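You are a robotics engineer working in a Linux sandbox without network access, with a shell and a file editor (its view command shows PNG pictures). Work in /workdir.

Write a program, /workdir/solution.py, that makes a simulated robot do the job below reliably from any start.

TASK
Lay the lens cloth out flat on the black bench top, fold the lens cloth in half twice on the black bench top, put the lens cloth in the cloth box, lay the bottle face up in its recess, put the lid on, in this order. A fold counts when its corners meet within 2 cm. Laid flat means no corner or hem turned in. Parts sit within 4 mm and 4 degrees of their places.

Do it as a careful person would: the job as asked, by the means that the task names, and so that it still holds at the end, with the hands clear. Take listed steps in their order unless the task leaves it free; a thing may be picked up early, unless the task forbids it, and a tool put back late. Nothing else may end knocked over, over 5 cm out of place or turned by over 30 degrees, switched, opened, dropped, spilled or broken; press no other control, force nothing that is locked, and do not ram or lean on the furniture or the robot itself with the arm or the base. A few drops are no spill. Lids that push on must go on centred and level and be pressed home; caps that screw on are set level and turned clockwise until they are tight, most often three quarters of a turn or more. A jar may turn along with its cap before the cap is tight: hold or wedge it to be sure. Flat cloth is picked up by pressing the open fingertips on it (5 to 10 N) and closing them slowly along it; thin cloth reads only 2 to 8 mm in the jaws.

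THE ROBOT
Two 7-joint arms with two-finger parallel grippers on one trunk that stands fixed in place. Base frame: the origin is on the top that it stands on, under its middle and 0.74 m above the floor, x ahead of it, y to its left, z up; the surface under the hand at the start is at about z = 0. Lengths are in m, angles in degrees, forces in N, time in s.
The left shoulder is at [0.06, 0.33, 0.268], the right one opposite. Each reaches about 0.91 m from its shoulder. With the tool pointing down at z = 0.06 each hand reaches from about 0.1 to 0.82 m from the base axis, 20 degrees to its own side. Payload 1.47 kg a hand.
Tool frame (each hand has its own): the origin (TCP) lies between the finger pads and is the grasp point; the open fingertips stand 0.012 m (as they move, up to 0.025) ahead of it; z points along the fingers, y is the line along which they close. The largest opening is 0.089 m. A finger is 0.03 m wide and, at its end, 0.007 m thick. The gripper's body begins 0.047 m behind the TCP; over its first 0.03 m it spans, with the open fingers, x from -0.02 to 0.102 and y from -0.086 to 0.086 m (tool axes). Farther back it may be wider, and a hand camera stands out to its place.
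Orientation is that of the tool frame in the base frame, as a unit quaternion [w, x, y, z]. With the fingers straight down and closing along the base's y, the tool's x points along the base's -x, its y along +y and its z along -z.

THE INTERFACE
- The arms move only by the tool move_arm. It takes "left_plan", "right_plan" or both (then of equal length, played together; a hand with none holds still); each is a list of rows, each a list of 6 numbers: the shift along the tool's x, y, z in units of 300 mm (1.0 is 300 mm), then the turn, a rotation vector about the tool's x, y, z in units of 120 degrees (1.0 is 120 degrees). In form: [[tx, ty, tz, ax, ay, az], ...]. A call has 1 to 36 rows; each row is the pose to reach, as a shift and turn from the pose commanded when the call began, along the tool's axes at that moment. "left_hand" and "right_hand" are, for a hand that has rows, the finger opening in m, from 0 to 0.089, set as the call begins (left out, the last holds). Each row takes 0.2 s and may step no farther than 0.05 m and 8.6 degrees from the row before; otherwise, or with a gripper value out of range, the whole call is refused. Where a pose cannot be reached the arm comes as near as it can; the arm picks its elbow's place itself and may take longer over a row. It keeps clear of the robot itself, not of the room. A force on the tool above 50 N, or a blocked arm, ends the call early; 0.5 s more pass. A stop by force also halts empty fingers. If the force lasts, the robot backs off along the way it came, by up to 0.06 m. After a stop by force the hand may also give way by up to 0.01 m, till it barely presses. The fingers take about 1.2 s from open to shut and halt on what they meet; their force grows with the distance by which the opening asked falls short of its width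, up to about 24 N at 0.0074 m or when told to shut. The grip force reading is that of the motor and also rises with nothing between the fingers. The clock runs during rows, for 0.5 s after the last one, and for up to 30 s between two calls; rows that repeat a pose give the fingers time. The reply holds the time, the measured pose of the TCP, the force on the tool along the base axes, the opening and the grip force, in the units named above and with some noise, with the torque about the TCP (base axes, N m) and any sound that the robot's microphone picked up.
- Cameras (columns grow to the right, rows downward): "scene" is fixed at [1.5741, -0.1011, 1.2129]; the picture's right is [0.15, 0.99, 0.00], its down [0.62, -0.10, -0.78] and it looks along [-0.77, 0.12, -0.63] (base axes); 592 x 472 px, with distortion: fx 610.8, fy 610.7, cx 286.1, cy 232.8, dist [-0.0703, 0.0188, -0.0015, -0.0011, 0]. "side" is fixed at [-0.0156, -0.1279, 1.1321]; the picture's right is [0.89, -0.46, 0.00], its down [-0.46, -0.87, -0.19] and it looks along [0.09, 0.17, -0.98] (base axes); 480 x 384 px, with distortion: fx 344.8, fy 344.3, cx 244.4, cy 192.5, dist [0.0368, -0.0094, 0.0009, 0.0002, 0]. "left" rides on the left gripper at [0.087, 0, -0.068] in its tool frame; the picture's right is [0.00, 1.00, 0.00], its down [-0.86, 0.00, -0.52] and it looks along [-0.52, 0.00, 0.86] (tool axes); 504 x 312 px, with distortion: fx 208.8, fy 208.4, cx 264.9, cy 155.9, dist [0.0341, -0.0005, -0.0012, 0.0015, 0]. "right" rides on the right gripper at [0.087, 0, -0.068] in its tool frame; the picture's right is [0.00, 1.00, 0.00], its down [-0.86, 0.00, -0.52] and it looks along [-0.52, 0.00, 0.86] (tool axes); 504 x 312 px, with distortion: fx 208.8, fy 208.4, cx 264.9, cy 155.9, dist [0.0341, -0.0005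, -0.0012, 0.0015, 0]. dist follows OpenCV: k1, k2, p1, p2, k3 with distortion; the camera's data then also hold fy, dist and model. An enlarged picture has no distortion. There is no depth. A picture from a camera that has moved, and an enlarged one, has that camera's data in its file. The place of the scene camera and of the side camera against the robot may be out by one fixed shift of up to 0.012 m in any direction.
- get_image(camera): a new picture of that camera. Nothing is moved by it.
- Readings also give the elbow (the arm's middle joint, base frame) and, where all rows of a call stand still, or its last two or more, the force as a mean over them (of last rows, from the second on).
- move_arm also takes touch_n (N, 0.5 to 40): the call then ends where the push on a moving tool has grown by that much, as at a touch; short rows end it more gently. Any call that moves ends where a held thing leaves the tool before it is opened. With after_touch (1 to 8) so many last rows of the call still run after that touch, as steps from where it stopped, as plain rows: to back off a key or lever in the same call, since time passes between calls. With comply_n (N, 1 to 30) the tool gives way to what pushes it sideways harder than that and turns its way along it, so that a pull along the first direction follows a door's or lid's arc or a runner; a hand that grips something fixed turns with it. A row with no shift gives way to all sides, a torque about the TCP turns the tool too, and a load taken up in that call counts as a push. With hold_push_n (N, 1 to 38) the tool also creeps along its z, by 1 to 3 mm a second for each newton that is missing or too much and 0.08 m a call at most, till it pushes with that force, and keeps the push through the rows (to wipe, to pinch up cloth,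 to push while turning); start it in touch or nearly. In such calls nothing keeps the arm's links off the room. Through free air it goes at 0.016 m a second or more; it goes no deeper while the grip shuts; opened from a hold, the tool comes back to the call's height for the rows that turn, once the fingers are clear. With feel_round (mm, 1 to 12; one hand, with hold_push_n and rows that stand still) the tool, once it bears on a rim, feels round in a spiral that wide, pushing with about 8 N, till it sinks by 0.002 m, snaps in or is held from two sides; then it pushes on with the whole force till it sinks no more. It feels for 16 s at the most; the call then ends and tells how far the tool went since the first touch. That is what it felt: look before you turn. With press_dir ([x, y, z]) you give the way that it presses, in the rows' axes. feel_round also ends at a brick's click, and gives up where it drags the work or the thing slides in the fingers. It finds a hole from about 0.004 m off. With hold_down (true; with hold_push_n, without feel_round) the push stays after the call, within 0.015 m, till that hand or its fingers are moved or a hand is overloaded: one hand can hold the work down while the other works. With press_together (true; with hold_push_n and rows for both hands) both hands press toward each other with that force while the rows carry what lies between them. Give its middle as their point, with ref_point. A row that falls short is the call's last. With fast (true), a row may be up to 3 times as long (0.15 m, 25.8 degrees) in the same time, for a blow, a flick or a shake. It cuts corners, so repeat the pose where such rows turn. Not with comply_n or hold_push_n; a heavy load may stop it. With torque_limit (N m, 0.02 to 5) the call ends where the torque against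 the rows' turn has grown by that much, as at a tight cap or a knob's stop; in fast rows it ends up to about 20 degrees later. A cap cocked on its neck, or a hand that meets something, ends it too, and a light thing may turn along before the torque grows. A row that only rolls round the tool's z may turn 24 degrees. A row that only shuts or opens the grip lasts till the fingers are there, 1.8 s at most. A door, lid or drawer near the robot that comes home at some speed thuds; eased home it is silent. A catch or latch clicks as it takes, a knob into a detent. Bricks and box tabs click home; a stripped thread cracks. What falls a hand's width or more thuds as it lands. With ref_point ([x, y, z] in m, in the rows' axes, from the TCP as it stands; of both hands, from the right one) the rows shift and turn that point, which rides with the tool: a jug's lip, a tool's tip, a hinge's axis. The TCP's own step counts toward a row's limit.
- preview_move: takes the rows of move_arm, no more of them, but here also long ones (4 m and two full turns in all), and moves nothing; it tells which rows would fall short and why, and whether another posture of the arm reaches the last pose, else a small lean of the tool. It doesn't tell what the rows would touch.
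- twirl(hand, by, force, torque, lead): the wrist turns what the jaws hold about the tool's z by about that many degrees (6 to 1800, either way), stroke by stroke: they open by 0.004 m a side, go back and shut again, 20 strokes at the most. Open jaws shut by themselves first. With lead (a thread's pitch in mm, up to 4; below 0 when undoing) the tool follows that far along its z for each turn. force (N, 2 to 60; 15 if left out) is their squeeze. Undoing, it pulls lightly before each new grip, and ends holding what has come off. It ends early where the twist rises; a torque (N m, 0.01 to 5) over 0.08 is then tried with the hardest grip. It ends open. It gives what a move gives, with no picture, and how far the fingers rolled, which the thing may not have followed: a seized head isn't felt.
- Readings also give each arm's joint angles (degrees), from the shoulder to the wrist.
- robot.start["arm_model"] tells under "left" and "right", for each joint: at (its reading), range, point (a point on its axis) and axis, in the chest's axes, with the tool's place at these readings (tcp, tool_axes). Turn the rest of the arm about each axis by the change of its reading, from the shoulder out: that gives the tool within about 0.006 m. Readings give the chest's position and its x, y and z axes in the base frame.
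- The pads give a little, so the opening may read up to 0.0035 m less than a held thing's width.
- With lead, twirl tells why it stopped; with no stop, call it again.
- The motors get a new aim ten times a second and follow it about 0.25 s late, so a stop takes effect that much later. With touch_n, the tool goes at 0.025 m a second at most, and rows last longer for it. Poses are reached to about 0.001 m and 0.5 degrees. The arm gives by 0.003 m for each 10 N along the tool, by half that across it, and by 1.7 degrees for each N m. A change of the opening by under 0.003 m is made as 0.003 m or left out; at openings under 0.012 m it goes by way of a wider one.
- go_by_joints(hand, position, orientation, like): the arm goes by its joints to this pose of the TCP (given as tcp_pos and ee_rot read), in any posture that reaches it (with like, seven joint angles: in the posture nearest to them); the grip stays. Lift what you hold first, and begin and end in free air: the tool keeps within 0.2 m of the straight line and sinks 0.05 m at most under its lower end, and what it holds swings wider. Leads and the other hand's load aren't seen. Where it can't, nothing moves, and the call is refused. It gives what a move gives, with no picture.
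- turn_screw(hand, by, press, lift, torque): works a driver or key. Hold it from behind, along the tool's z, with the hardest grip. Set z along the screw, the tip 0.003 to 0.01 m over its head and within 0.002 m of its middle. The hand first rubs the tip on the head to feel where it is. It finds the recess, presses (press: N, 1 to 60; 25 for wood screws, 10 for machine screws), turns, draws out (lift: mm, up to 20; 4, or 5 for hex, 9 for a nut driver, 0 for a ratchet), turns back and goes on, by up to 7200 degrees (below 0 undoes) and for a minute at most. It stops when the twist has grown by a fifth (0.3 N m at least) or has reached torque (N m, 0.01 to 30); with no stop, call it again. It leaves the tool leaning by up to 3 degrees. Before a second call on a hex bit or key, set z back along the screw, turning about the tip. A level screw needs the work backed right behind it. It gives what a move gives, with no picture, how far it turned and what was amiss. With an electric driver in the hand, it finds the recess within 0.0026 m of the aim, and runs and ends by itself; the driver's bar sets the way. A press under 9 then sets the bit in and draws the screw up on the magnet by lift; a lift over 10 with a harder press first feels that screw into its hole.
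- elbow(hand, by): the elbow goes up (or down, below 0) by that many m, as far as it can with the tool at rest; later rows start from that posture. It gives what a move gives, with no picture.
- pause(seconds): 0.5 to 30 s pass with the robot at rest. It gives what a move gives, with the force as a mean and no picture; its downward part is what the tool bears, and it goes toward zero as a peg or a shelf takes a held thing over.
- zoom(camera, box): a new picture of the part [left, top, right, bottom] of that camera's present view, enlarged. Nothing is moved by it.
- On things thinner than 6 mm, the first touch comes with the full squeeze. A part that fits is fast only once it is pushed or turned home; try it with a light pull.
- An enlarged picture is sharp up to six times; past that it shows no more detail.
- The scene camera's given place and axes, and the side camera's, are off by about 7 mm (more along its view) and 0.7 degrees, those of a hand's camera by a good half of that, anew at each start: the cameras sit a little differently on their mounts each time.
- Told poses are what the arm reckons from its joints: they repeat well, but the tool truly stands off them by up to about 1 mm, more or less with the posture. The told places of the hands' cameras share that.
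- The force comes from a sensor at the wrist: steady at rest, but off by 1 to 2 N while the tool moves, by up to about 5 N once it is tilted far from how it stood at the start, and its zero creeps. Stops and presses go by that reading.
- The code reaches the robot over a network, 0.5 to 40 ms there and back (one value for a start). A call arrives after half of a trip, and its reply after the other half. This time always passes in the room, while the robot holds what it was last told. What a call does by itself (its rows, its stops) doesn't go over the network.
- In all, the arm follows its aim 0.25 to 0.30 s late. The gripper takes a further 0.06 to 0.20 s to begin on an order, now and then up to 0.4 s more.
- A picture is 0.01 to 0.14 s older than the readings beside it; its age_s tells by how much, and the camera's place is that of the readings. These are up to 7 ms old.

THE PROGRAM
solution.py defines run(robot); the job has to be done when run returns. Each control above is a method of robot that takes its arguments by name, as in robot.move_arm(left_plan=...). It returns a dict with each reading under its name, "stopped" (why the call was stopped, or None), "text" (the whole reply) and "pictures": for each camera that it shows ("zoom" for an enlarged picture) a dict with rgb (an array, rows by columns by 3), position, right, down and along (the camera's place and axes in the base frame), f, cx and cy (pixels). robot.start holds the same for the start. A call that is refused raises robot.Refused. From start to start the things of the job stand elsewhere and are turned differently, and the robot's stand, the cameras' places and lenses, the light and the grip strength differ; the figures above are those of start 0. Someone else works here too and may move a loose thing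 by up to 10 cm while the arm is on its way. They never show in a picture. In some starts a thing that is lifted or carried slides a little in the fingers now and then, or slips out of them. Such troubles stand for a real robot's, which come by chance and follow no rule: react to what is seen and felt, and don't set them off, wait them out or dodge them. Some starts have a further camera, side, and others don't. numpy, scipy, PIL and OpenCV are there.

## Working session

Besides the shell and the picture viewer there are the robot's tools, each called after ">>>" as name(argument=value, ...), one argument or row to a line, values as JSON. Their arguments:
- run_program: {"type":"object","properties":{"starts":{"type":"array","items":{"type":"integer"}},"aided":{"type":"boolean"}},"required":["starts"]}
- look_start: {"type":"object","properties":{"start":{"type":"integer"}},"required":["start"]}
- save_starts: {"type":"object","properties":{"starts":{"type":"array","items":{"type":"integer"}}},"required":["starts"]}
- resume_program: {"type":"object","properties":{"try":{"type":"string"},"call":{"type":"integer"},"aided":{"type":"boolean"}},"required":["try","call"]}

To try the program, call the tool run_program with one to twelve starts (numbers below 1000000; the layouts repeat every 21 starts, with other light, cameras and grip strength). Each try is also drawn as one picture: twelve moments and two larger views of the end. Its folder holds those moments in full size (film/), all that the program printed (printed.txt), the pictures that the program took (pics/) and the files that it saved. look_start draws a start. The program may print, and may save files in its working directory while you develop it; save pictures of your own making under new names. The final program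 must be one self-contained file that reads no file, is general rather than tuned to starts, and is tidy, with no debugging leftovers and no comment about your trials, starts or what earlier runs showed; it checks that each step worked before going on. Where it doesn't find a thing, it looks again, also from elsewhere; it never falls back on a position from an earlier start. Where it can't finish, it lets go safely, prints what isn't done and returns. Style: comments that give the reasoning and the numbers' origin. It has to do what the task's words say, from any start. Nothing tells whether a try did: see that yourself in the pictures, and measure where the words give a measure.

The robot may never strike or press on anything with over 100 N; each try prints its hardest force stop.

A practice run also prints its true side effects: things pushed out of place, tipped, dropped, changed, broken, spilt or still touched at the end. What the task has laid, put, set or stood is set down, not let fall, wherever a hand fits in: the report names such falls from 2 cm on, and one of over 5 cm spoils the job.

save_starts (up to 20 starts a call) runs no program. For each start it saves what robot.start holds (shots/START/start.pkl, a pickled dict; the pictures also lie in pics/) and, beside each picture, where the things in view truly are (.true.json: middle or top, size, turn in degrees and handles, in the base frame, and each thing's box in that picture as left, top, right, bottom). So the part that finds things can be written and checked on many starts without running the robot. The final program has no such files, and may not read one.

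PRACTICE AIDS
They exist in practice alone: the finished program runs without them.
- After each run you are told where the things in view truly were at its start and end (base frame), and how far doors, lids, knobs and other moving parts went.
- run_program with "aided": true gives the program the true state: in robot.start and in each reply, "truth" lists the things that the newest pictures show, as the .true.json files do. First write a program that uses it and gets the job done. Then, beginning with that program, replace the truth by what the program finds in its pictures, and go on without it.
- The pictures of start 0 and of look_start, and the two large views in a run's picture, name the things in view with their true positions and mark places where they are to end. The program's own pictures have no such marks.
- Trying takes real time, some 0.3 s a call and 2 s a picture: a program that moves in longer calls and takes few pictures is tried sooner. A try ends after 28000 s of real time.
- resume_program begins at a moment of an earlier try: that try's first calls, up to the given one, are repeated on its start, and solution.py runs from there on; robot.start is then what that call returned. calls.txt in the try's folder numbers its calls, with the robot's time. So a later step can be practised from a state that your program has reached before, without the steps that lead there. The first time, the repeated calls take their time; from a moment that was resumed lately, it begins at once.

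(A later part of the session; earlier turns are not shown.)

View /workdir/tmp/m0.png

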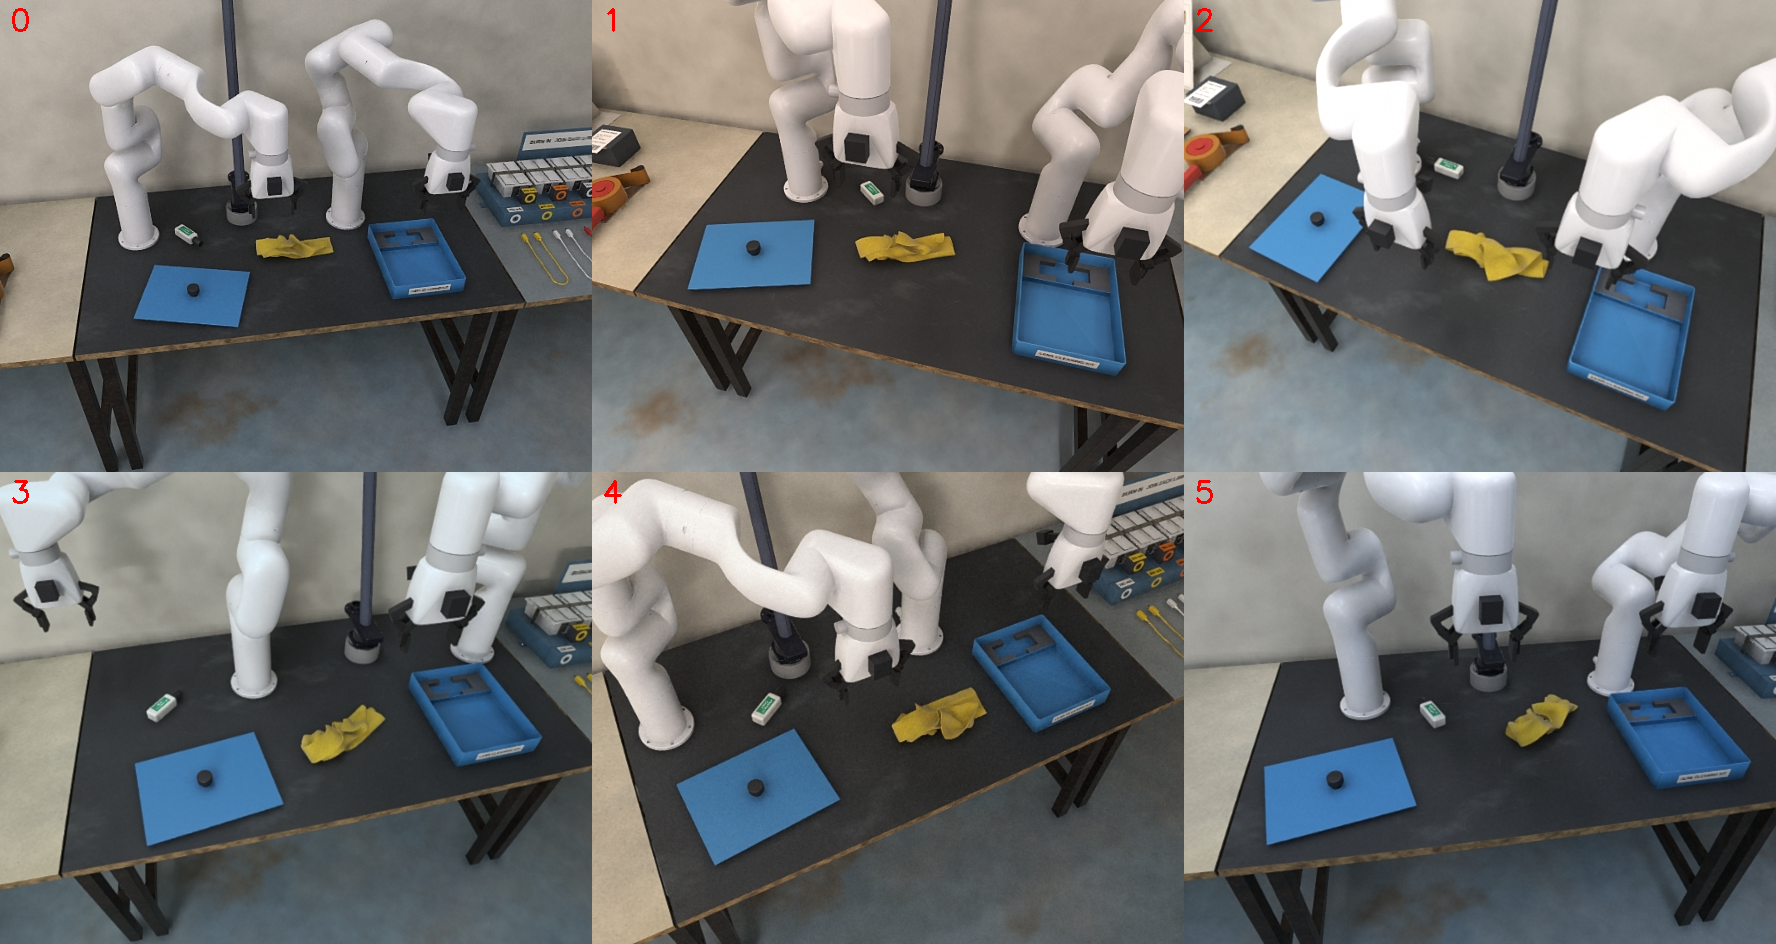

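View /workdir/tmp/m1.png

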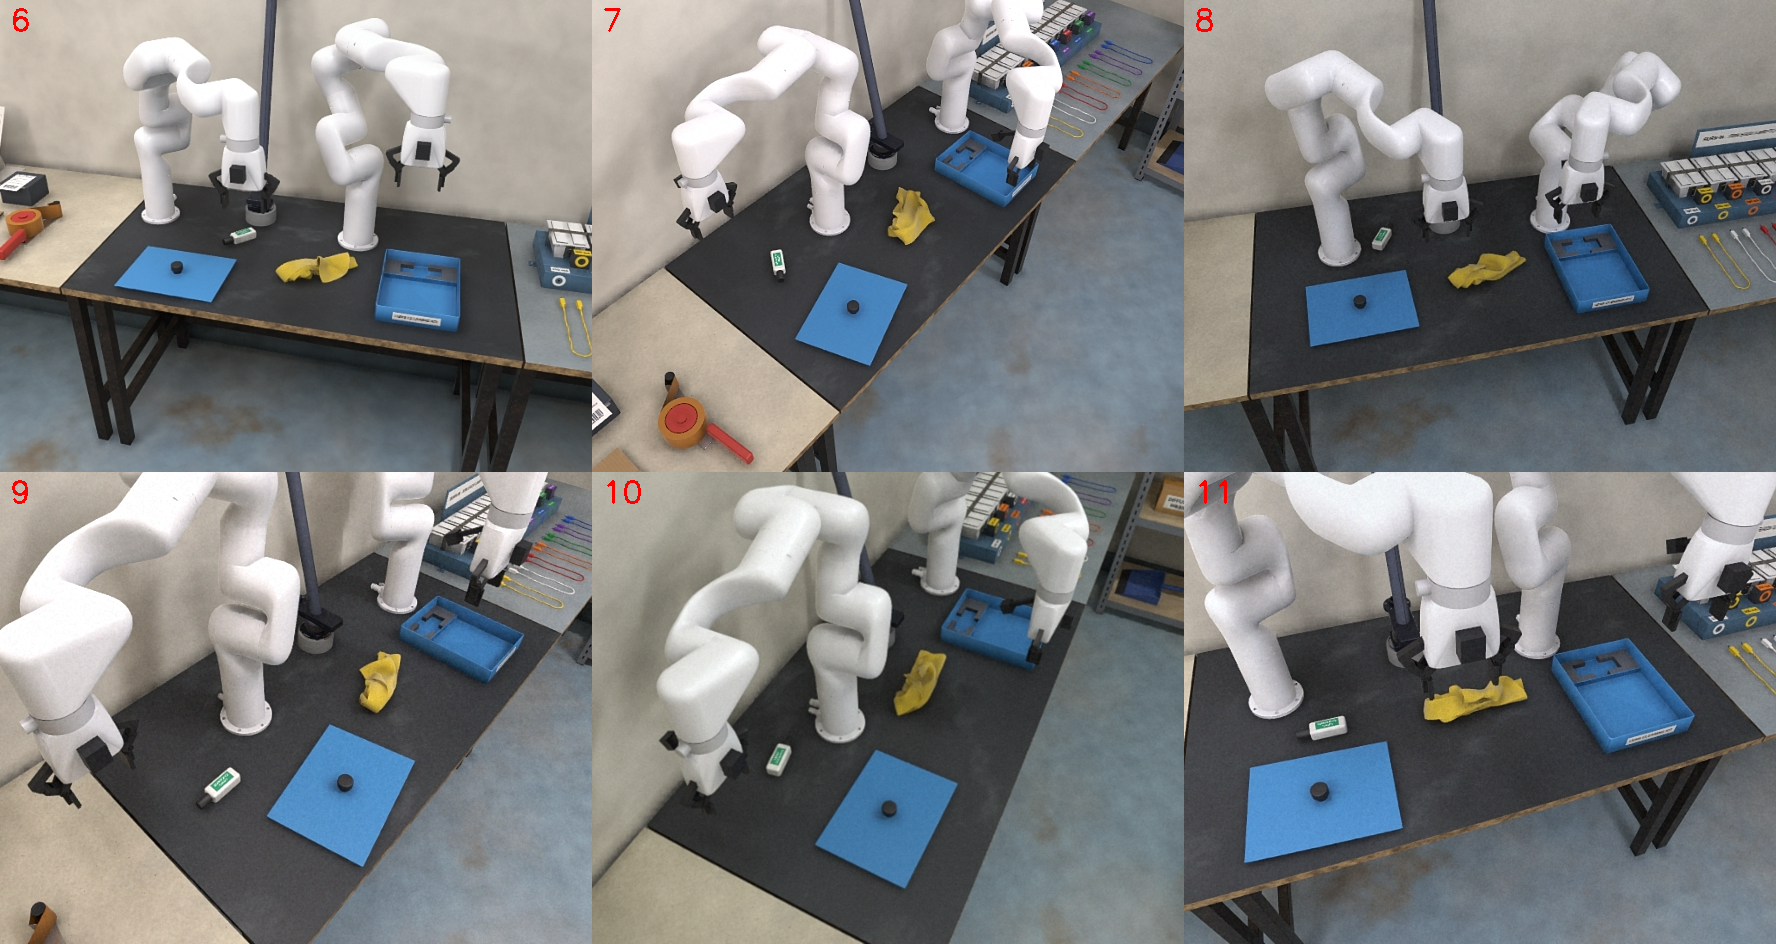

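View /workdir/tmp/m2.png

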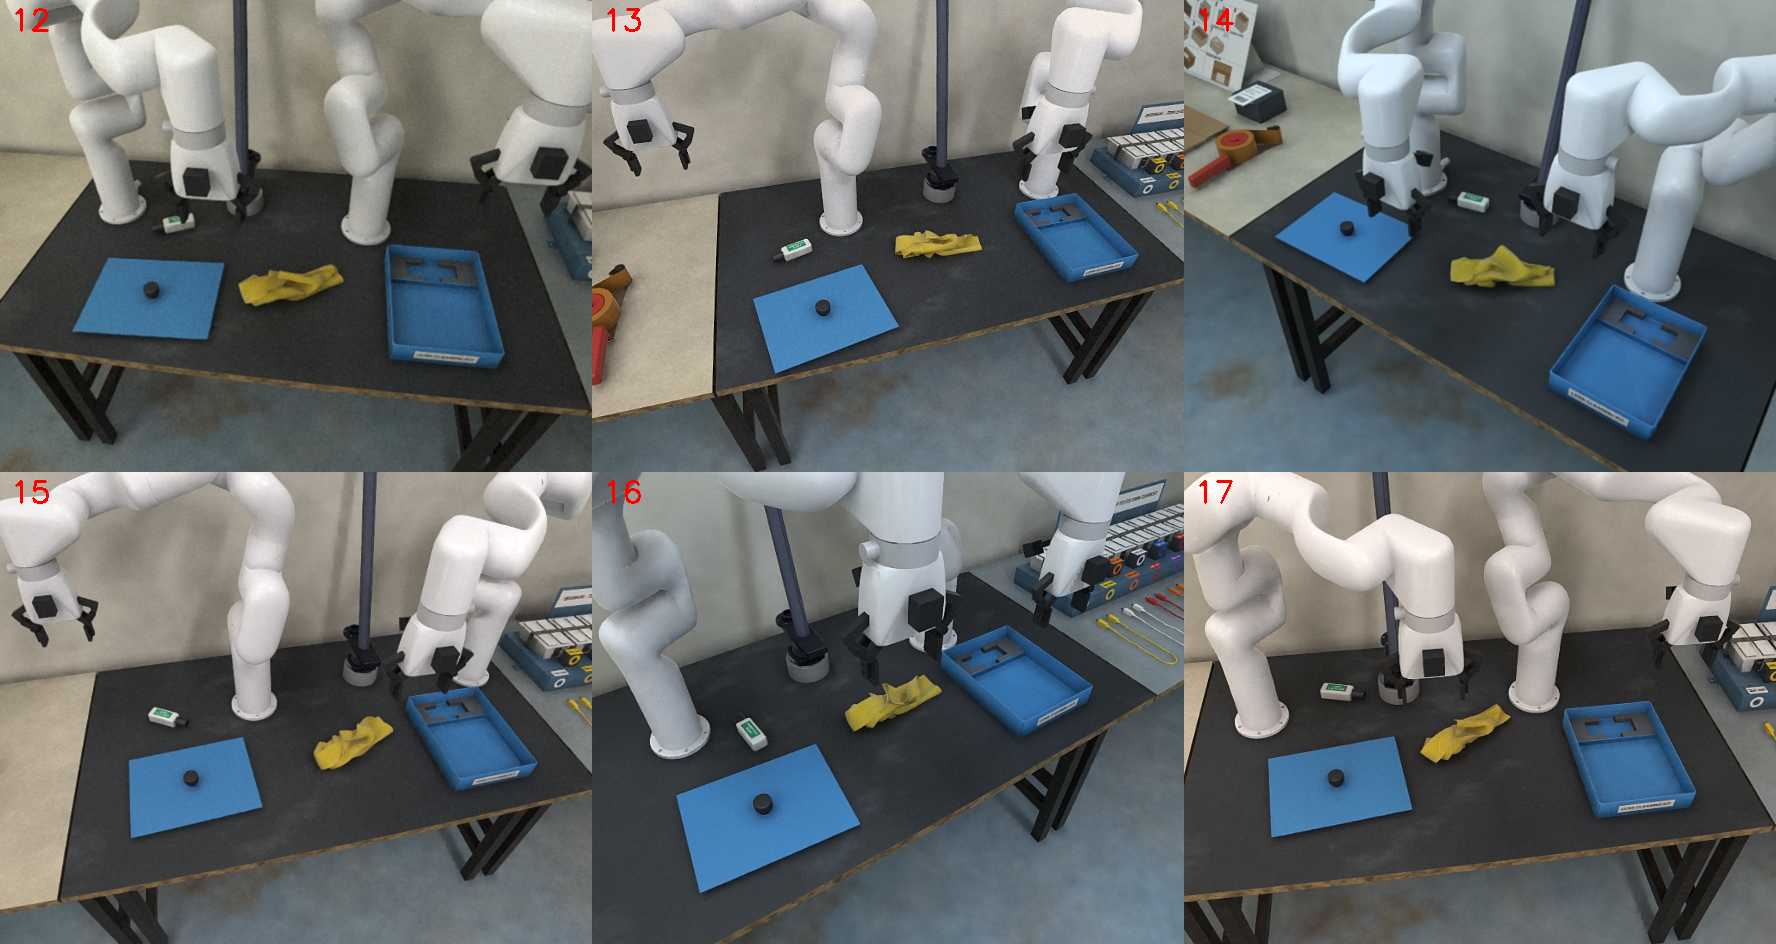

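View /workdir/tmp/m3.png

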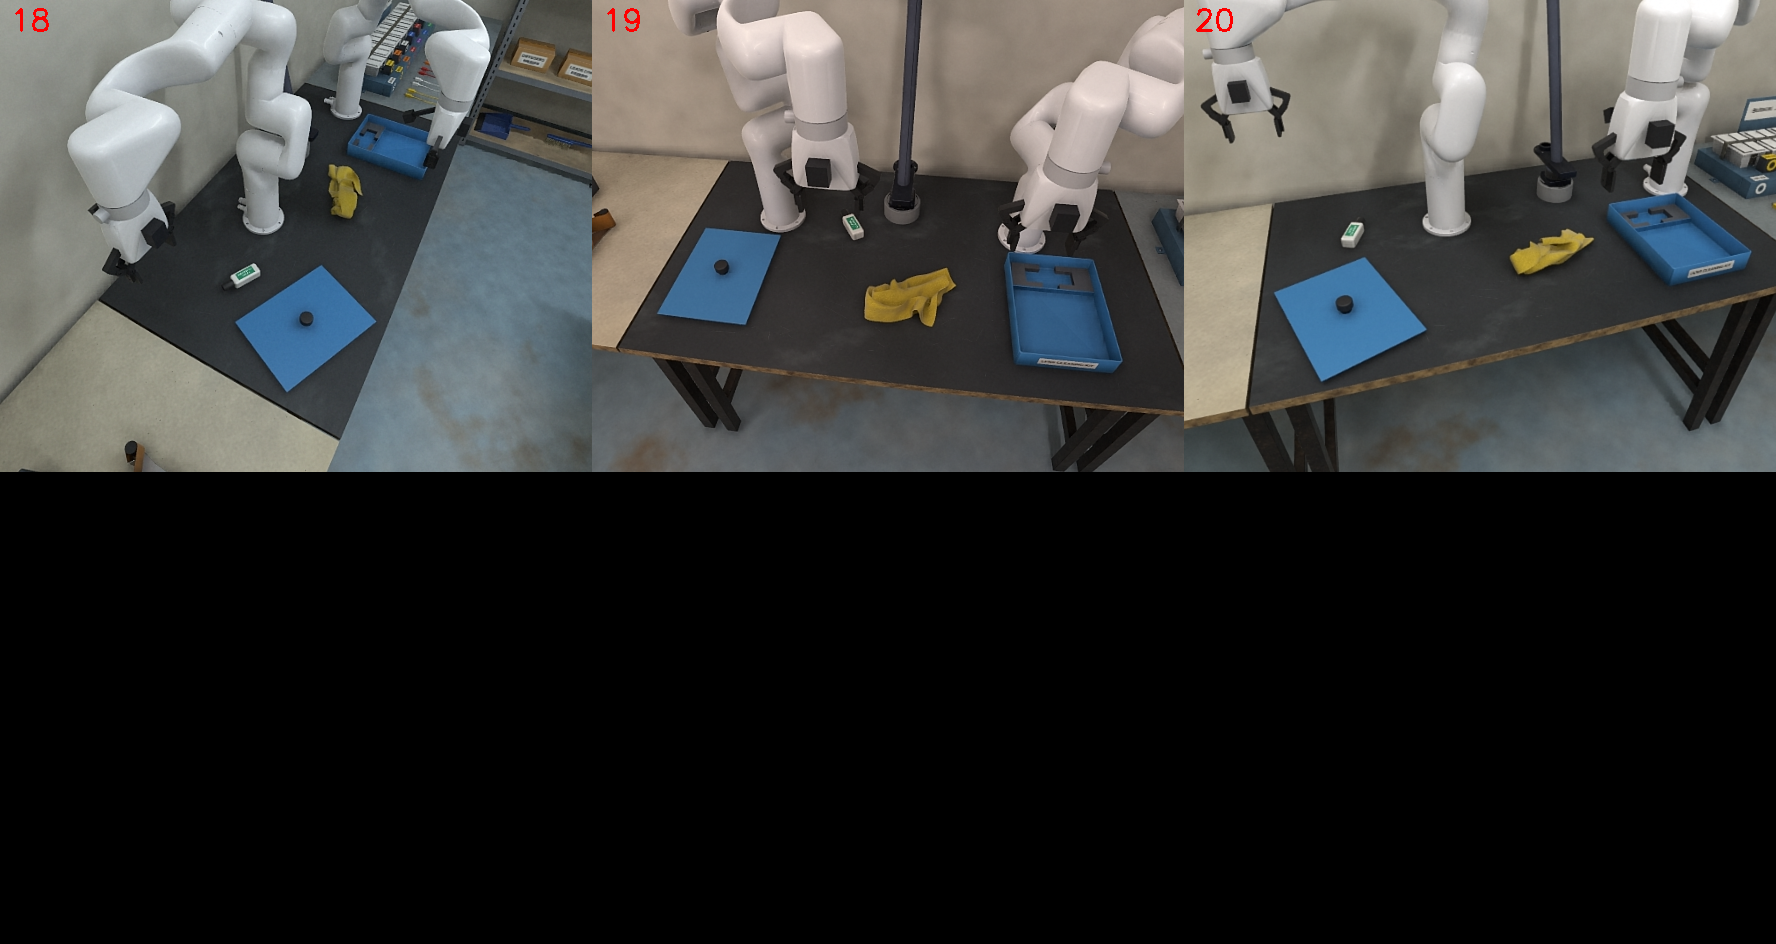

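```bash
cd /workdir; python3 -c "
import json,pickle,glob
for i in range(21):
    th={}
    for f in glob.glob(f'shots/{i}/pics/*.true.json'):
        for t in json.load(open(f))['things']:
            th[(t['name'],'top' in t)]=t
    s=pickle.load(open(f'shots/{i}/start.pkl','rb'))
    print('==',i,s['left_tcp_pos'],s['right_tcp_pos'],s['arm_model']['left']['point'][0],s['chest position'])
    for k,t in sorted(th.items()):
        if 'corners' in t: print('  cloth',t['centre'],t['top_z'],t['lies_open'])
        else: print('  ',t['name'],t.get('centre',t.get('top')),t['size'],t['yaw'],t.get('tilt',''))
"
```

```text
== 0 [0.4348, 0.4706, 0.3108] [0.3886, 0.05, 0.3104] [0.06, 0.33, 0.0] [0.0001, 0.0, 0.2679]
   black bench top [0.165, 0.13, 0.0] [1.21, 0.69] 90.0 
   box lid [0.348, -0.169, 0.019] [0.214, 0.284, 0.038] 165.0 0
   cleaner bottle [0.095, -0.173, 0.014] [0.108, 0.034, 0.028] 38.0 0
   cloth box [0.305, 0.48, 0.025] [0.21, 0.28, 0.05] 90.0 0
   cloth box [0.343, 0.48, 0.004] [0.2, 0.196] 90.0 
  cloth [0.198, 0.12, 0.018] 0.051 0.19
== 1 [0.4369, 0.3606, 0.2896] [0.3894, -0.0389, 0.3387] [0.06, 0.33, 0.0] [0.0002, -0.0001, 0.2679]
   black bench top [0.165, 0.03, 0.0] [1.21, 0.69] 90.0 
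   box lid [0.333, -0.354, 0.019] [0.214, 0.284, 0.038] -161.0 0
   cleaner bottle [0.036, -0.148, 0.014] [0.108, 0.034, 0.028] -133.0 0
   cloth box [0.305, 0.38, 0.025] [0.21, 0.28, 0.05] 90.0 0
   cloth box [0.343, 0.38, 0.004] [0.2, 0.196] 90.0 
  cloth [0.234, -0.017, 0.021] 0.063 0.18
== 2 [0.3978, 0.236, 0.2973] [0.4584, -0.0643, 0.2534] [0.06, 0.33, 0.0] [-0.0, -0.0, 0.2679]
   black bench top [0.165, 0.03, 0.0] [1.21, 0.69] 90.0 
   box lid [0.331, -0.409, 0.019] [0.214, 0.284, 0.038] 87.0 0
   cleaner bottle [0.023, -0.206, 0.014] [0.108, 0.034, 0.028] -93.0 0
   cloth box [0.305, 0.38, 0.025] [0.21, 0.28, 0.05] 90.0 0
   cloth box [0.343, 0.38, 0.004] [0.2, 0.196] 90.0 
  cloth [0.244, 0.02, 0.02] 0.061 0.2
== 3 [0.3883, -0.0524, 0.3395] [0.0681, -0.7308, 0.2683] [0.06, 0.33, 0.0] [0.0001, -0.0002, 0.268]
   black bench top [0.165, -0.17, 0.0] [1.21, 0.69] 90.0 
   box lid [0.371, -0.488, 0.019] [0.214, 0.284, 0.038] -172.0 0
   cleaner bottle [0.108, -0.567, 0.014] [0.108, 0.034, 0.028] 136.0 0
   cloth box [0.305, 0.18, 0.025] [0.21, 0.28, 0.05] 90.0 0
   cloth box [0.343, 0.18, 0.004] [0.2, 0.196] 90.0 
  cloth [0.309, -0.167, 0.02] 0.071 0.19
   red tape gun [0.302, -1.043, 0.029] [0.307, 0.125, 0.058] -175.0 0
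== 4 [0.3532, 0.4809, 0.3226] [0.3901, 0.0324, 0.3224] [0.06, 0.33, 0.0] [0.0001, 0.0, 0.268]
   black bench top [0.165, 0.18, 0.0] [1.21, 0.69] 90.0 
   box lid [0.317, -0.198, 0.019] [0.214, 0.284, 0.038] -174.0 0
   cleaner bottle [0.11, -0.093, 0.014] [0.108, 0.034, 0.028] 126.0 0
   cloth box [0.305, 0.53, 0.025] [0.21, 0.28, 0.05] 90.0 0
   cloth box [0.343, 0.53, 0.004] [0.2, 0.196] 90.0 
  cloth [0.32, 0.227, 0.02] 0.059 0.22
== 5 [0.3767, 0.2688, 0.3074] [0.3819, -0.0858, 0.3233] [0.06, 0.33, 0.0] [-0.0001, 0.0001, 0.268]
   black bench top [0.165, 0.03, 0.0] [1.21, 0.69] 90.0 
   box lid [0.344, -0.381, 0.019] [0.214, 0.284, 0.038] -168.0 0
   cleaner bottle [0.127, -0.17, 0.014] [0.108, 0.034, 0.028] -157.0 0
   cloth box [0.305, 0.38, 0.025] [0.21, 0.28, 0.05] 90.0 0
   cloth box [0.343, 0.38, 0.004] [0.2, 0.196] 90.0 
  cloth [0.212, 0.088, 0.022] 0.063 0.2
== 6 [0.3386, 0.4934, 0.3508] [0.4536, 0.0906, 0.2965] [0.06, 0.33, 0.0] [0.0, -0.0, 0.2679]
   black bench top [0.165, 0.18, 0.0] [1.21, 0.69] 90.0 
   box lid [0.375, -0.141, 0.019] [0.214, 0.284, 0.038] 179.0 0
   cleaner bottle [0.152, -0.027, 0.014] [0.108, 0.034, 0.028] -43.0 0
   cloth box [0.305, 0.53, 0.025] [0.21, 0.28, 0.05] 90.0 0
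   cloth box [0.343, 0.53, 0.004] [0.2, 0.196] 90.0 
  cloth [0.274, 0.23, 0.021] 0.065 0.19
== 7 [0.5076, -0.0107, 0.2506] [0.0684, -0.7305, 0.318] [0.06, 0.33, 0.0] [-0.0, 0.0, 0.268]
   black bench top [0.165, -0.17, 0.0] [1.21, 0.69] 90.0 
   box lid [0.346, -0.543, 0.019] [0.214, 0.284, 0.038] 18.0 0
   cleaner bottle [0.08, -0.568, 0.014] [0.108, 0.034, 0.028] -36.0 0
   cloth box [0.305, 0.18, 0.025] [0.21, 0.28, 0.05] 90.0 0
   cloth box [0.343, 0.18, 0.004] [0.2, 0.196] 90.0 
  cloth [0.247, -0.172, 0.018] 0.053 0.23
== 8 [0.3826, 0.2596, 0.3084] [0.3869, -0.0647, 0.3144] [0.06, 0.33, 0.0] [0.0002, -0.0001, 0.268]
   black bench top [0.165, 0.03, 0.0] [1.21, 0.69] 90.0 
   box lid [0.296, -0.289, 0.019] [0.214, 0.284, 0.038] 1.0 0
   cleaner bottle [0.031, -0.193, 0.014] [0.108, 0.034, 0.028] 150.0 0
   cloth box [0.305, 0.38, 0.025] [0.21, 0.28, 0.05] 90.0 0
   cloth box [0.343, 0.38, 0.004] [0.2, 0.196] 90.0 
  cloth [0.247, 0.066, 0.02] 0.057 0.18
== 9 [0.385, 0.0721, 0.3171] [0.1688, -0.7156, 0.26] [0.06, 0.33, 0.0] [-0.0001, 0.0001, 0.268]
   black bench top [0.165, -0.07, 0.0] [1.21, 0.69] 90.0 
   box lid [0.367, -0.333, 0.019] [0.214, 0.284, 0.038] 13.0 0
   cleaner bottle [0.175, -0.522, 0.014] [0.108, 0.034, 0.028] -88.0 0
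   cloth box [0.305, 0.28, 0.025] [0.21, 0.28, 0.05] 90.0 0
   cloth box [0.343, 0.28, 0.004] [0.2, 0.196] 90.0 
  cloth [0.243, -0.029, 0.022] 0.058 0.18
   red tape gun [0.302, -0.943, 0.029] [0.307, 0.125, 0.058] -175.0 0
== 10 [0.4574, -0.0689, 0.2209] [0.0682, -0.7306, 0.2666] [0.06, 0.33, 0.0] [0.0001, -0.0, 0.2679]
   black bench top [0.165, -0.17, 0.0] [1.21, 0.69] 90.0 
   box lid [0.288, -0.511, 0.019] [0.214, 0.284, 0.038] 0.0 0
   cleaner bottle [-0.013, -0.487, 0.014] [0.108, 0.034, 0.028] 101.0 0
   cloth box [0.305, 0.18, 0.025] [0.21, 0.28, 0.05] 90.0 0
   cloth box [0.343, 0.18, 0.004] [0.2, 0.196] 90.0 
  cloth [0.189, -0.127, 0.021] 0.07 0.2
   red tape gun [0.301, -1.043, 0.029] [0.307, 0.125, 0.058] -175.0 0
== 11 [0.4359, 0.4279, 0.3284] [0.4629, 0.0073, 0.3247] [0.06, 0.33, 0.0] [0.0, 0.0001, 0.268]
   black bench top [0.165, 0.08, 0.0] [1.21, 0.69] 90.0 
   box lid [0.372, -0.255, 0.019] [0.214, 0.284, 0.038] 177.0 0
   cleaner bottle [0.2, -0.237, 0.014] [0.108, 0.034, 0.028] -91.0 0
   cloth box [0.305, 0.43, 0.025] [0.21, 0.28, 0.05] 90.0 0
   cloth box [0.343, 0.43, 0.004] [0.2, 0.196] 90.0 
  cloth [0.225, 0.092, 0.022] 0.064 0.19
== 12 [0.3754, 0.519, 0.3503] [0.3891, 0.0407, 0.288] [0.06, 0.33, 0.0] [-0.0002, -0.0001, 0.2678]
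   black bench top [0.165, 0.13, 0.0] [1.21, 0.69] 90.0 
   box lid [0.352, -0.137, 0.019] [0.214, 0.284, 0.038] -176.0 0
   cleaner bottle [0.118, -0.164, 0.014] [0.108, 0.034, 0.028] -64.0 0
   cloth box [0.305, 0.48, 0.025] [0.21, 0.28, 0.05] 90.0 0
   cloth box [0.343, 0.48, 0.004] [0.2, 0.196] 90.0 
  cloth [0.295, 0.148, 0.021] 0.054 0.18
== 13 [0.3898, 0.0425, 0.3283] [0.1576, -0.7184, 0.3208] [0.06, 0.33, 0.0] [0.0001, 0.0001, 0.2682]
   black bench top [0.165, -0.07, 0.0] [1.21, 0.69] 90.0 
   box lid [0.381, -0.435, 0.019] [0.214, 0.284, 0.038] 10.0 0
   cleaner bottle [0.163, -0.485, 0.014] [0.108, 0.034, 0.028] -74.0 0
   cloth box [0.305, 0.28, 0.025] [0.21, 0.28, 0.05] 90.0 0
   cloth box [0.343, 0.28, 0.004] [0.2, 0.196] 90.0 
  cloth [0.237, -0.118, 0.02] 0.05 0.17
   red tape gun [0.301, -0.943, 0.029] [0.307, 0.125, 0.058] -175.0 0
== 14 [0.3857, 0.2557, 0.3319] [0.4578, -0.0683, 0.2668] [0.06, 0.33, 0.0] [-0.0001, 0.0, 0.2679]
   black bench top [0.165, 0.03, 0.0] [1.21, 0.69] 90.0 
   box lid [0.343, -0.341, 0.019] [0.214, 0.284, 0.038] -178.0 0
   cleaner bottle [0.072, -0.174, 0.014] [0.108, 0.034, 0.028] -77.0 0
   cloth box [0.305, 0.38, 0.025] [0.21, 0.28, 0.05] 90.0 0
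   cloth box [0.343, 0.38, 0.004] [0.2, 0.196] 90.0 
  cloth [0.254, 0.035, 0.023] 0.058 0.19
== 15 [0.3873, -0.0571, 0.2983] [0.0688, -0.7305, 0.2943] [0.06, 0.33, 0.0] [-0.0, -0.0, 0.2678]
   black bench top [0.165, -0.17, 0.0] [1.21, 0.69] 90.0 
   box lid [0.298, -0.513, 0.019] [0.214, 0.284, 0.038] 4.0 0
   cleaner bottle [0.08, -0.563, 0.014] [0.108, 0.034, 0.028] 59.0 0
   cloth box [0.305, 0.18, 0.025] [0.21, 0.28, 0.05] 90.0 0
   cloth box [0.343, 0.18, 0.004] [0.2, 0.196] 90.0 
  cloth [0.271, -0.127, 0.022] 0.067 0.18
== 16 [0.4087, 0.3432, 0.2695] [0.4619, -0.0336, 0.3489] [0.06, 0.33, 0.0] [-0.0003, -0.0001, 0.2679]
   black bench top [0.165, 0.03, 0.0] [1.21, 0.69] 90.0 
   box lid [0.335, -0.243, 0.019] [0.214, 0.284, 0.038] 176.0 0
   cleaner bottle [0.132, -0.2, 0.014] [0.108, 0.034, 0.028] -172.0 0
   cloth box [0.305, 0.38, 0.025] [0.21, 0.28, 0.05] 90.0 0
   cloth box [0.343, 0.38, 0.004] [0.2, 0.196] 90.0 
  cloth [0.227, 0.089, 0.022] 0.063 0.19
== 17 [0.3574, 0.5132, 0.3381] [0.3875, 0.057, 0.338] [0.06, 0.33, 0.0] [0.0001, 0.0, 0.2679]
   black bench top [0.165, 0.13, 0.0] [1.21, 0.69] 90.0 
   box lid [0.287, -0.149, 0.019] [0.214, 0.284, 0.038] -173.0 0
   cleaner bottle [0.002, -0.137, 0.014] [0.108, 0.034, 0.028] 74.0 0
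   cloth box [0.305, 0.48, 0.025] [0.21, 0.28, 0.05] 90.0 0
   cloth box [0.343, 0.48, 0.004] [0.2, 0.196] 90.0 
  cloth [0.188, 0.131, 0.021] 0.056 0.18
== 18 [0.4554, -0.0834, 0.2419] [0.0682, -0.7304, 0.3068] [0.06, 0.33, 0.0] [0.0, 0.0002, 0.2679]
   black bench top [0.165, -0.17, 0.0] [1.21, 0.69] 90.0 
   box lid [0.33, -0.578, 0.019] [0.214, 0.284, 0.038] 156.0 0
   cleaner bottle [0.119, -0.55, 0.014] [0.108, 0.034, 0.028] -118.0 0
   cloth box [0.305, 0.18, 0.025] [0.21, 0.28, 0.05] 90.0 0
   cloth box [0.343, 0.18, 0.004] [0.2, 0.196] 90.0 
  cloth [0.24, -0.124, 0.023] 0.066 0.21
== 19 [0.3834, 0.259, 0.3051] [0.3774, -0.1044, 0.3489] [0.06, 0.33, 0.0] [0.0003, 0.0, 0.268]
   black bench top [0.165, 0.03, 0.0] [1.21, 0.69] 90.0 
   box lid [0.282, -0.42, 0.019] [0.214, 0.284, 0.038] 90.0 0
   cleaner bottle [0.076, -0.133, 0.014] [0.108, 0.034, 0.028] -148.0 0
   cloth box [0.305, 0.38, 0.025] [0.21, 0.28, 0.05] 90.0 0
   cloth box [0.343, 0.38, 0.004] [0.2, 0.196] 90.0 
  cloth [0.311, 0.031, 0.017] 0.057 0.22
== 20 [0.4558, -0.0801, 0.2945] [0.0686, -0.7306, 0.308] [0.06, 0.33, 0.0] [-0.0001, -0.0001, 0.268]
   black bench top [0.165, -0.17, 0.0] [1.21, 0.69] 90.0 
   box lid [0.331, -0.604, 0.019] [0.214, 0.284, 0.038] 110.0 0
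   cleaner bottle [0.051, -0.566, 0.014] [0.108, 0.034, 0.028] 157.0 0
   cloth box [0.305, 0.18, 0.025] [0.21, 0.28, 0.05] 90.0 0
   cloth box [0.343, 0.18, 0.004] [0.2, 0.196] 90.0 
  cloth [0.278, -0.141, 0.02] 0.054 0.19
```

```bash
cd /workdir; cat > dev/base0.py <<'EOF'
import time, pickle
import numpy as np, cv2
from scipy.spatial.transform import Rotation as Rot, Slerp
np.set_printoptions(precision=4, suppress=True)

def tool(yaw=0., tilt=0., roll=0.):
    """Fingers down; yaw about vertical; tilt>0 points the fingers away from camera side."""
    return Rot.from_euler('z', yaw, degrees=True)*Rot.from_euler('y', 180-tilt, degrees=True)*Rot.from_euler('z', roll, degrees=True)

class Bot:
    def __init__(s, robot):
        s.r=robot; s.last=robot.start; s.n=0
    def pose(s,h):
        q=s.last[h+'_ee_rot']
        return np.array(s.last[h+'_tcp_pos']), Rot.from_quat([q[1],q[2],q[3],q[0]])
    def rows(s,h,poses):
        p0,R0=s.pose(h)
        return [list(R0.inv().apply(np.array(p)-p0)/0.3)+list(np.degrees((R0.inv()*R).as_rotvec())/120) for p,R in poses]
    def move(s,step=0.045,hold=0,turn=8,**kw):
        tg={h:kw.pop(h) for h in ('left','right') if h in kw}
        n=1
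        for h,(p,R) in tg.items():
            p0,R0=s.pose(h)
            n=max(n,int(np.ceil(np.linalg.norm(np.array(p)-p0)/step)),int(np.ceil(np.degrees((R0.inv()*R).magnitude())/turn)))
        paths={}
        for h,(p,R) in tg.items():
            p0,R0=s.pose(h)
            rv=(R0.inv()*R).as_rotvec()
            paths[h]=[(p0+(np.array(p)-p0)*min(1,(i+1)/n),R0*Rot.from_rotvec(rv*min(1,(i+1)/n))) for i in range(n+hold)]
        for k in range(0,n+hold,36):
            t=time.time()
            s.last=s.r.move_arm(**{h+'_plan':s.rows(h,paths[h][k:k+36]) for h in paths},**kw)
            print('move',n,'real %.1f'%(time.time()-t),'t',s.last['time'],s.last['stopped'],list(s.last.get('pictures',{})),
                  *[(h,s.last[h+'_tcp_pos'],s.last[h+'_force'],s.last[h+'_gripper_width'],s.last[h+'_grip_force']) for h in paths])
            if s.last['stopped']: break
        return s.last
    def truth(s,r=None):
        return (r or s.last).get('truth')
EOF
cat dev/base0.py - > solution.py <<'EOF'
def run(robot):
    import os
    print(os.getcwd(), [a for a in dir(robot) if not a.startswith('_')])
    b=Bot(robot)
    print(robot.start['truth'])
    r=b.move(left=([0.22,0.48,0.22],tool(0,-20)),right=([0.22,0.05,0.22],tool(0,-20)))
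    print(r['text']); print(r.keys())
    t=time.time(); r=robot.get_image(camera='left'); print('img',time.time()-t, r.keys(), r['text'])
    t=time.time(); r=robot.get_image(camera='right'); print('img',time.time()-t)
    t=time.time(); r=robot.zoom(camera='right',box=[150,60,400,260]); print('zoom',time.time()-t,r['text'],{k:(v if k!='rgb' else v.shape) for k,v in r['pictures']['zoom'].items()})
    r=robot.zoom(camera='left',box=[150,20,400,200])
    r=robot.zoom(camera='left',box=[0,0,504,312]);print({k:(v if k!='rgb' else v.shape) for k,v in r['pictures']['zoom'].items()})
    r=robot.zoom(camera='scene',box=[245,205,345,285]);print({k:(v if k!='rgb' else v.shape) for k,v in r['pictures']['zoom'].items()})
    r=robot.zoom(camera='scene',box=[360,205,480,305])
    r=b.move(right=([0.2,-0.12,0.2],tool(0,-20)))
    r=robot.get_image(camera='right')
    r=robot.zoom(camera='right',box=[120,10,320,160])
    print(robot.preview_move(left_plan=[[0,0,0.3,0,0,0],[-3,0,0.3,0,0,0]]))
EOF
```

```text
(no output)
```

>>> run_program(
  starts=[0],
  aided=true,
)

```text
start 0: the program ran to its end; ended at 3 s after 12 calls; force stops 0; side effects: none; picture: runs/003_start0/film.png
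truly, at the start (base frame, m): lens cloth middle [0.198, 0.12, 0.018], its own corners [[0.213, 0.042, 0.001], [0.172, 0.126, 0.001], [0.149, 0.259, 0.001], [0.158, 0.145, 0.028]], 19% lying open; black bench top top [0.165, 0.13, 0.0], turned 90.0 degrees; cloth box top [0.343, 0.48, 0.004], turned 90.0 degrees; cleaner bottle middle [0.095, -0.173, 0.014], turned 38.0 degrees; box lid middle [0.348, -0.169, 0.019], turned 165.0 degrees; cloth box middle [0.305, 0.48, 0.025], turned 90.0 degrees
truly, at the end (base frame, m): lens cloth middle [0.198, 0.12, 0.018], its own corners [[0.213, 0.042, 0.001], [0.172, 0.126, 0.001], [0.149, 0.259, 0.001], [0.158, 0.145, 0.028]], 19% lying open; black bench top top [0.165, 0.13, 0.0], turned 90.0 degrees; cloth box top [0.343, 0.48, 0.004], turned 90.0 degrees; cleaner bottle middle [0.095, -0.173, 0.014], turned 38.0 degrees; box lid middle [0.348, -0.169, 0.019], turned 165.0 degrees; cloth box middle [0.305, 0.48, 0.025], turned 90.0 degrees; yellow lead plug middle [0.253, 0.864, 0.006], turned 90.0 degrees
hest position', 'chest axes', 'truth', 'pictures'])
img 0.647557258605957 dict_keys(['stopped', 'text', 'taken', 'truth', 'pictures']) taken
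img 0.4064648151397705
zoom 0.34325265884399414 1.57 times; it has an f, cx and cy of its own {'position': array([0.1597, 0.0511, 0.314 ]), 'right': array([0.0009, 1.    , 0.0003]), 'down': array([ 0.9803, -0.0009,  0.1975]), 'along': array([ 0.1975,  0.0001, -0.9803]), 'f': 328.2, 'cx': 237.1, 'cy': 149.6, 'age_s': 0.065, 'rgb': (313, 504, 3)}
{'position': array([0.1612, 0.4805, 0.3129]), 'right': array([0.0005, 1.    , 0.0003]), 'down': array([ 0.9807, -0.0005,  0.1956]), 'along': array([ 0.1956,  0.0002, -0.9807]), 'f': 212.6, 'cx': 259.5, 'cy': 155.7, 'age_s': 0.081, 'rgb': (313, 504, 3)}
{'position': array([ 1.5741, -0.1011,  1.2129]), 'right': array([0.1545, 0.988 , 0.    ]), 'down': array([ 0.6177, -0.0966, -0.7804]), 'along': array([-0.771 ,  0.1206, -0.6253]), 'f': 3612.2, 'cx': 243.1, 'cy': 165.4, 'age_s': 0.074, 'rgb': (476, 592, 3)}
move 4 real 0.9 t 3.4 None [] ('right', [0.2001, -0.1201, 0.1999], [0.2, -0.2, -0.4], 0.0888, 0.1)
{'stopped': None, 'text': 'left hand would fall short: row 2 (row 2: the arm is stretched; short by 0.38 m and 0.0 degrees; no clear posture reaches the last pose from here)', 'left hand would fall short': 'row 2 (row 2: the arm is stretched; short by 0.38 m and 0.0 degrees; no clear posture reaches the last pose from here)', 'truth': [{'name': 'lens cloth', 'centre': [0.198, 0.12, 0.018], 'corners': [[0.149, 0.259, 0.001], [0.153, 0.047, 0.005], [0.222, 0.034, 0.022], [0.225, 0.254, 0.005]], 'top_z': 0.051, 'own_corners': [[0.213, 0.042, 0.001], [0.172, 0.126, 0.001], [0.149, 0.259, 0.001], [0.158, 0.145, 0.028]], 'lies_open': 0.19}, {'name': 'black bench top', 'top': [0.165, 0.13, 0.0], 'size': [1.21, 0.69], 'yaw': 90.0}, {'name': 'cloth box', 'top': [0.343, 0.48, 0.004], 'size': [0.2, 0.196], 'yaw': 90.0}, {'name': 'cleaner bottle',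 'centre': [0.095, -0.173, 0.014], 'size': [0.108, 0.034, 0.028], 'yaw': 38.0, 'tilt': 0, 'foot_top_z': [0.0, 0.028]}, {'name': 'box lid', 'centre': [0.348, -0.169, 0.019], 'size': [0.214, 0.284, 0.038], 'yaw': 165.0, 'tilt': 0, 'foot_top_z': [0.0, 0.038]}, {'name': 'cloth box', 'centre': [0.305, 0.48, 0.025], 'size': [0.21, 0.28, 0.05], 'yaw': 90.0, 'tilt': 0, 'foot_top_z': [0.0, 0.05]}, {'name': 'yellow lead plug', 'centre': [0.253, 0.864, 0.006], 'size': [0.012, 0.012, 0.046], 'yaw': 90.0, 'tilt': 90, 'foot_top_z': [0.0, 0.012]}], 'pictures': {}}
```

```bash
cd /workdir; ls -R runs/003_start0; cut -c1-400 runs/003_start0/printed.txt; cat runs/003_start0/calls.txt | cut -c1-200
```

```text
runs/003_start0:
calls.txt
film
film.png
pics
printed.txt
solution.py

runs/003_start0/film:
00_0s.png
01_0s.png
02_0s.png
03_0s.png
04_0s.png
05_0s.png
06_3s.png
07_3s.png
08_3s.png
09_3s.png
10_3s.png
11_3s.png

runs/003_start0/pics:
000_left.json
000_left.png
000_right.json
000_right.png
000_scene.json
000_scene.png
000_side.json
000_side.png
002_left.json
002_left.png
003_right.json
003_right.png
004_zoom.json
004_zoom.png
005_zoom.json
005_zoom.png
006_zoom.json
006_zoom.png
007_zoom.json
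007_zoom.png
008_zoom.json
008_zoom.png
010_right.json
010_right.png
011_zoom.json
011_zoom.png
/workdir/runs/003_start0 ['Refused', 'start']
[{'name': 'lens cloth', 'centre': [0.198, 0.12, 0.018], 'corners': [[0.149, 0.259, 0.001], [0.153, 0.047, 0.005], [0.222, 0.034, 0.022], [0.225, 0.254, 0.005]], 'top_z': 0.051, 'own_corners': [[0.213, 0.042, 0.001], [0.172, 0.126, 0.001], [0.149, 0.259, 0.001], [0.158, 0.145, 0.028]], 'lies_open': 0.19}, {'name': 'black bench top', 'top': [0.165, 0.13, 0.0], 'size': [1.21, 0.69], 'yaw': 90.0}, {'n
move 6 real 1.2 t 1.8 None [] ('left', [0.2199, 0.48, 0.22], [0.0, 0.0, 0.1], 0.0888, 0.0) ('right', [0.2196, 0.05, 0.2199], [0.3, -0.1, -0.4], 0.0888, 0.1)
time: 1.8
left_tcp_pos: [0.2199, 0.48, 0.22]
left_ee_rot: [-0.172, 0.001, 0.985, 0.0]
left_force: [0.0, 0.0, 0.1]
left_torque: [0.01, 0.01, 0.0]
left_gripper_width: 0.0888
left_grip_force: 0.0
left_joint angles: [-63.4, -41.5, 26.4, 149.5, 3.3, 83.2, 134.0]
left_elbow: [0.01, 0.1769, 0.5191]
right_tcp_pos: [0.2196, 0.05, 0.2199]
right_ee_rot: [-0.17, 0.001, 0.985, 0.0]
right_force: [0.3, -0.1, -0.4]
right_torque: [0.01, 0.06, -0.01]
right_gripper_width: 0.0888
right_grip_force: 0.1
right_joint angles: [48.1, -2.7, 10.1, 121.1, 17.9, 73.1, -128.9]
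right_elbow: [0.0779, -0.2959, 0.5629]
left joints allow a turn about the tool's z of: [360.0, -60.0]
right joints allow a turn about the tool's z of: [300.0, -40.0]
chest position: [0.0001, 0.0, 0.2679]
chest axes: [[1.0, 0.0, 0.0], [0.0, 1.0, 0.0], [0.0, 0.0, 1.0]]
dict_keys(['stopped', 'text', 'time', 'left_tcp_pos', 'left_ee_rot', 'left_force', 'left_torque', 'left_gripper_width', 'left_grip_force', 'left_joint angles', 'left_elbow', 'right_tcp_pos', 'right_ee_rot', 'right_force', 'right_torque', 'right_gripper_width', 'right_grip_force', 'right_joint angles', 'right_elbow', "left joints allow a turn about the tool's z of", "right joints allow a turn about
img 0.647557258605957 dict_keys(['stopped', 'text', 'taken', 'truth', 'pictures']) taken
img 0.4064648151397705
zoom 0.34325265884399414 1.57 times; it has an f, cx and cy of its own {'position': array([0.1597, 0.0511, 0.314 ]), 'right': array([0.0009, 1.    , 0.0003]), 'down': array([ 0.9803, -0.0009,  0.1975]), 'along': array([ 0.1975,  0.0001, -0.9803]), 'f': 328.2, 'cx': 237.1, 'cy': 149.6, 'age_s': 0.065, 'rgb': (313, 504, 3)}
{'position': array([0.1612, 0.4805, 0.3129]), 'right': array([0.0005, 1.    , 0.0003]), 'down': array([ 0.9807, -0.0005,  0.1956]), 'along': array([ 0.1956,  0.0002, -0.9807]), 'f': 212.6, 'cx': 259.5, 'cy': 155.7, 'age_s': 0.081, 'rgb': (313, 504, 3)}
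{'position': array([ 1.5741, -0.1011,  1.2129]), 'right': array([0.1545, 0.988 , 0.    ]), 'down': array([ 0.6177, -0.0966, -0.7804]), 'along': array([-0.771 ,  0.1206, -0.6253]), 'f': 3612.2, 'cx': 243.1, 'cy': 165.4, 'age_s': 0.074, 'rgb': (476, 592, 3)}
move 4 real 0.9 t 3.4 None [] ('right', [0.2001, -0.1201, 0.1999], [0.2, -0.2, -0.4], 0.0888, 0.1)
{'stopped': None, 'text': 'left hand would fall short: row 2 (row 2: the arm is stretched; short by 0.38 m and 0.0 degrees; no clear posture reaches the last pose from here)', 'left hand would fall short': 'row 2 (row 2: the arm is stretched; short by 0.38 m and 0.0 degrees; no clear posture reaches the last pose from here)', 'truth': [{'name': 'lens cloth', 'centre': [0.198, 0.12, 0.018], 'corner
1 1.8 s move_arm
2 1.8 s get_image
3 1.8 s get_image
4 1.8 s zoom
5 1.9 s zoom
6 1.9 s zoom
7 1.9 s zoom
8 1.9 s zoom
9 3.4 s move_arm
10 3.4 s get_image
11 3.4 s zoom
12 3.5 s preview_move
```

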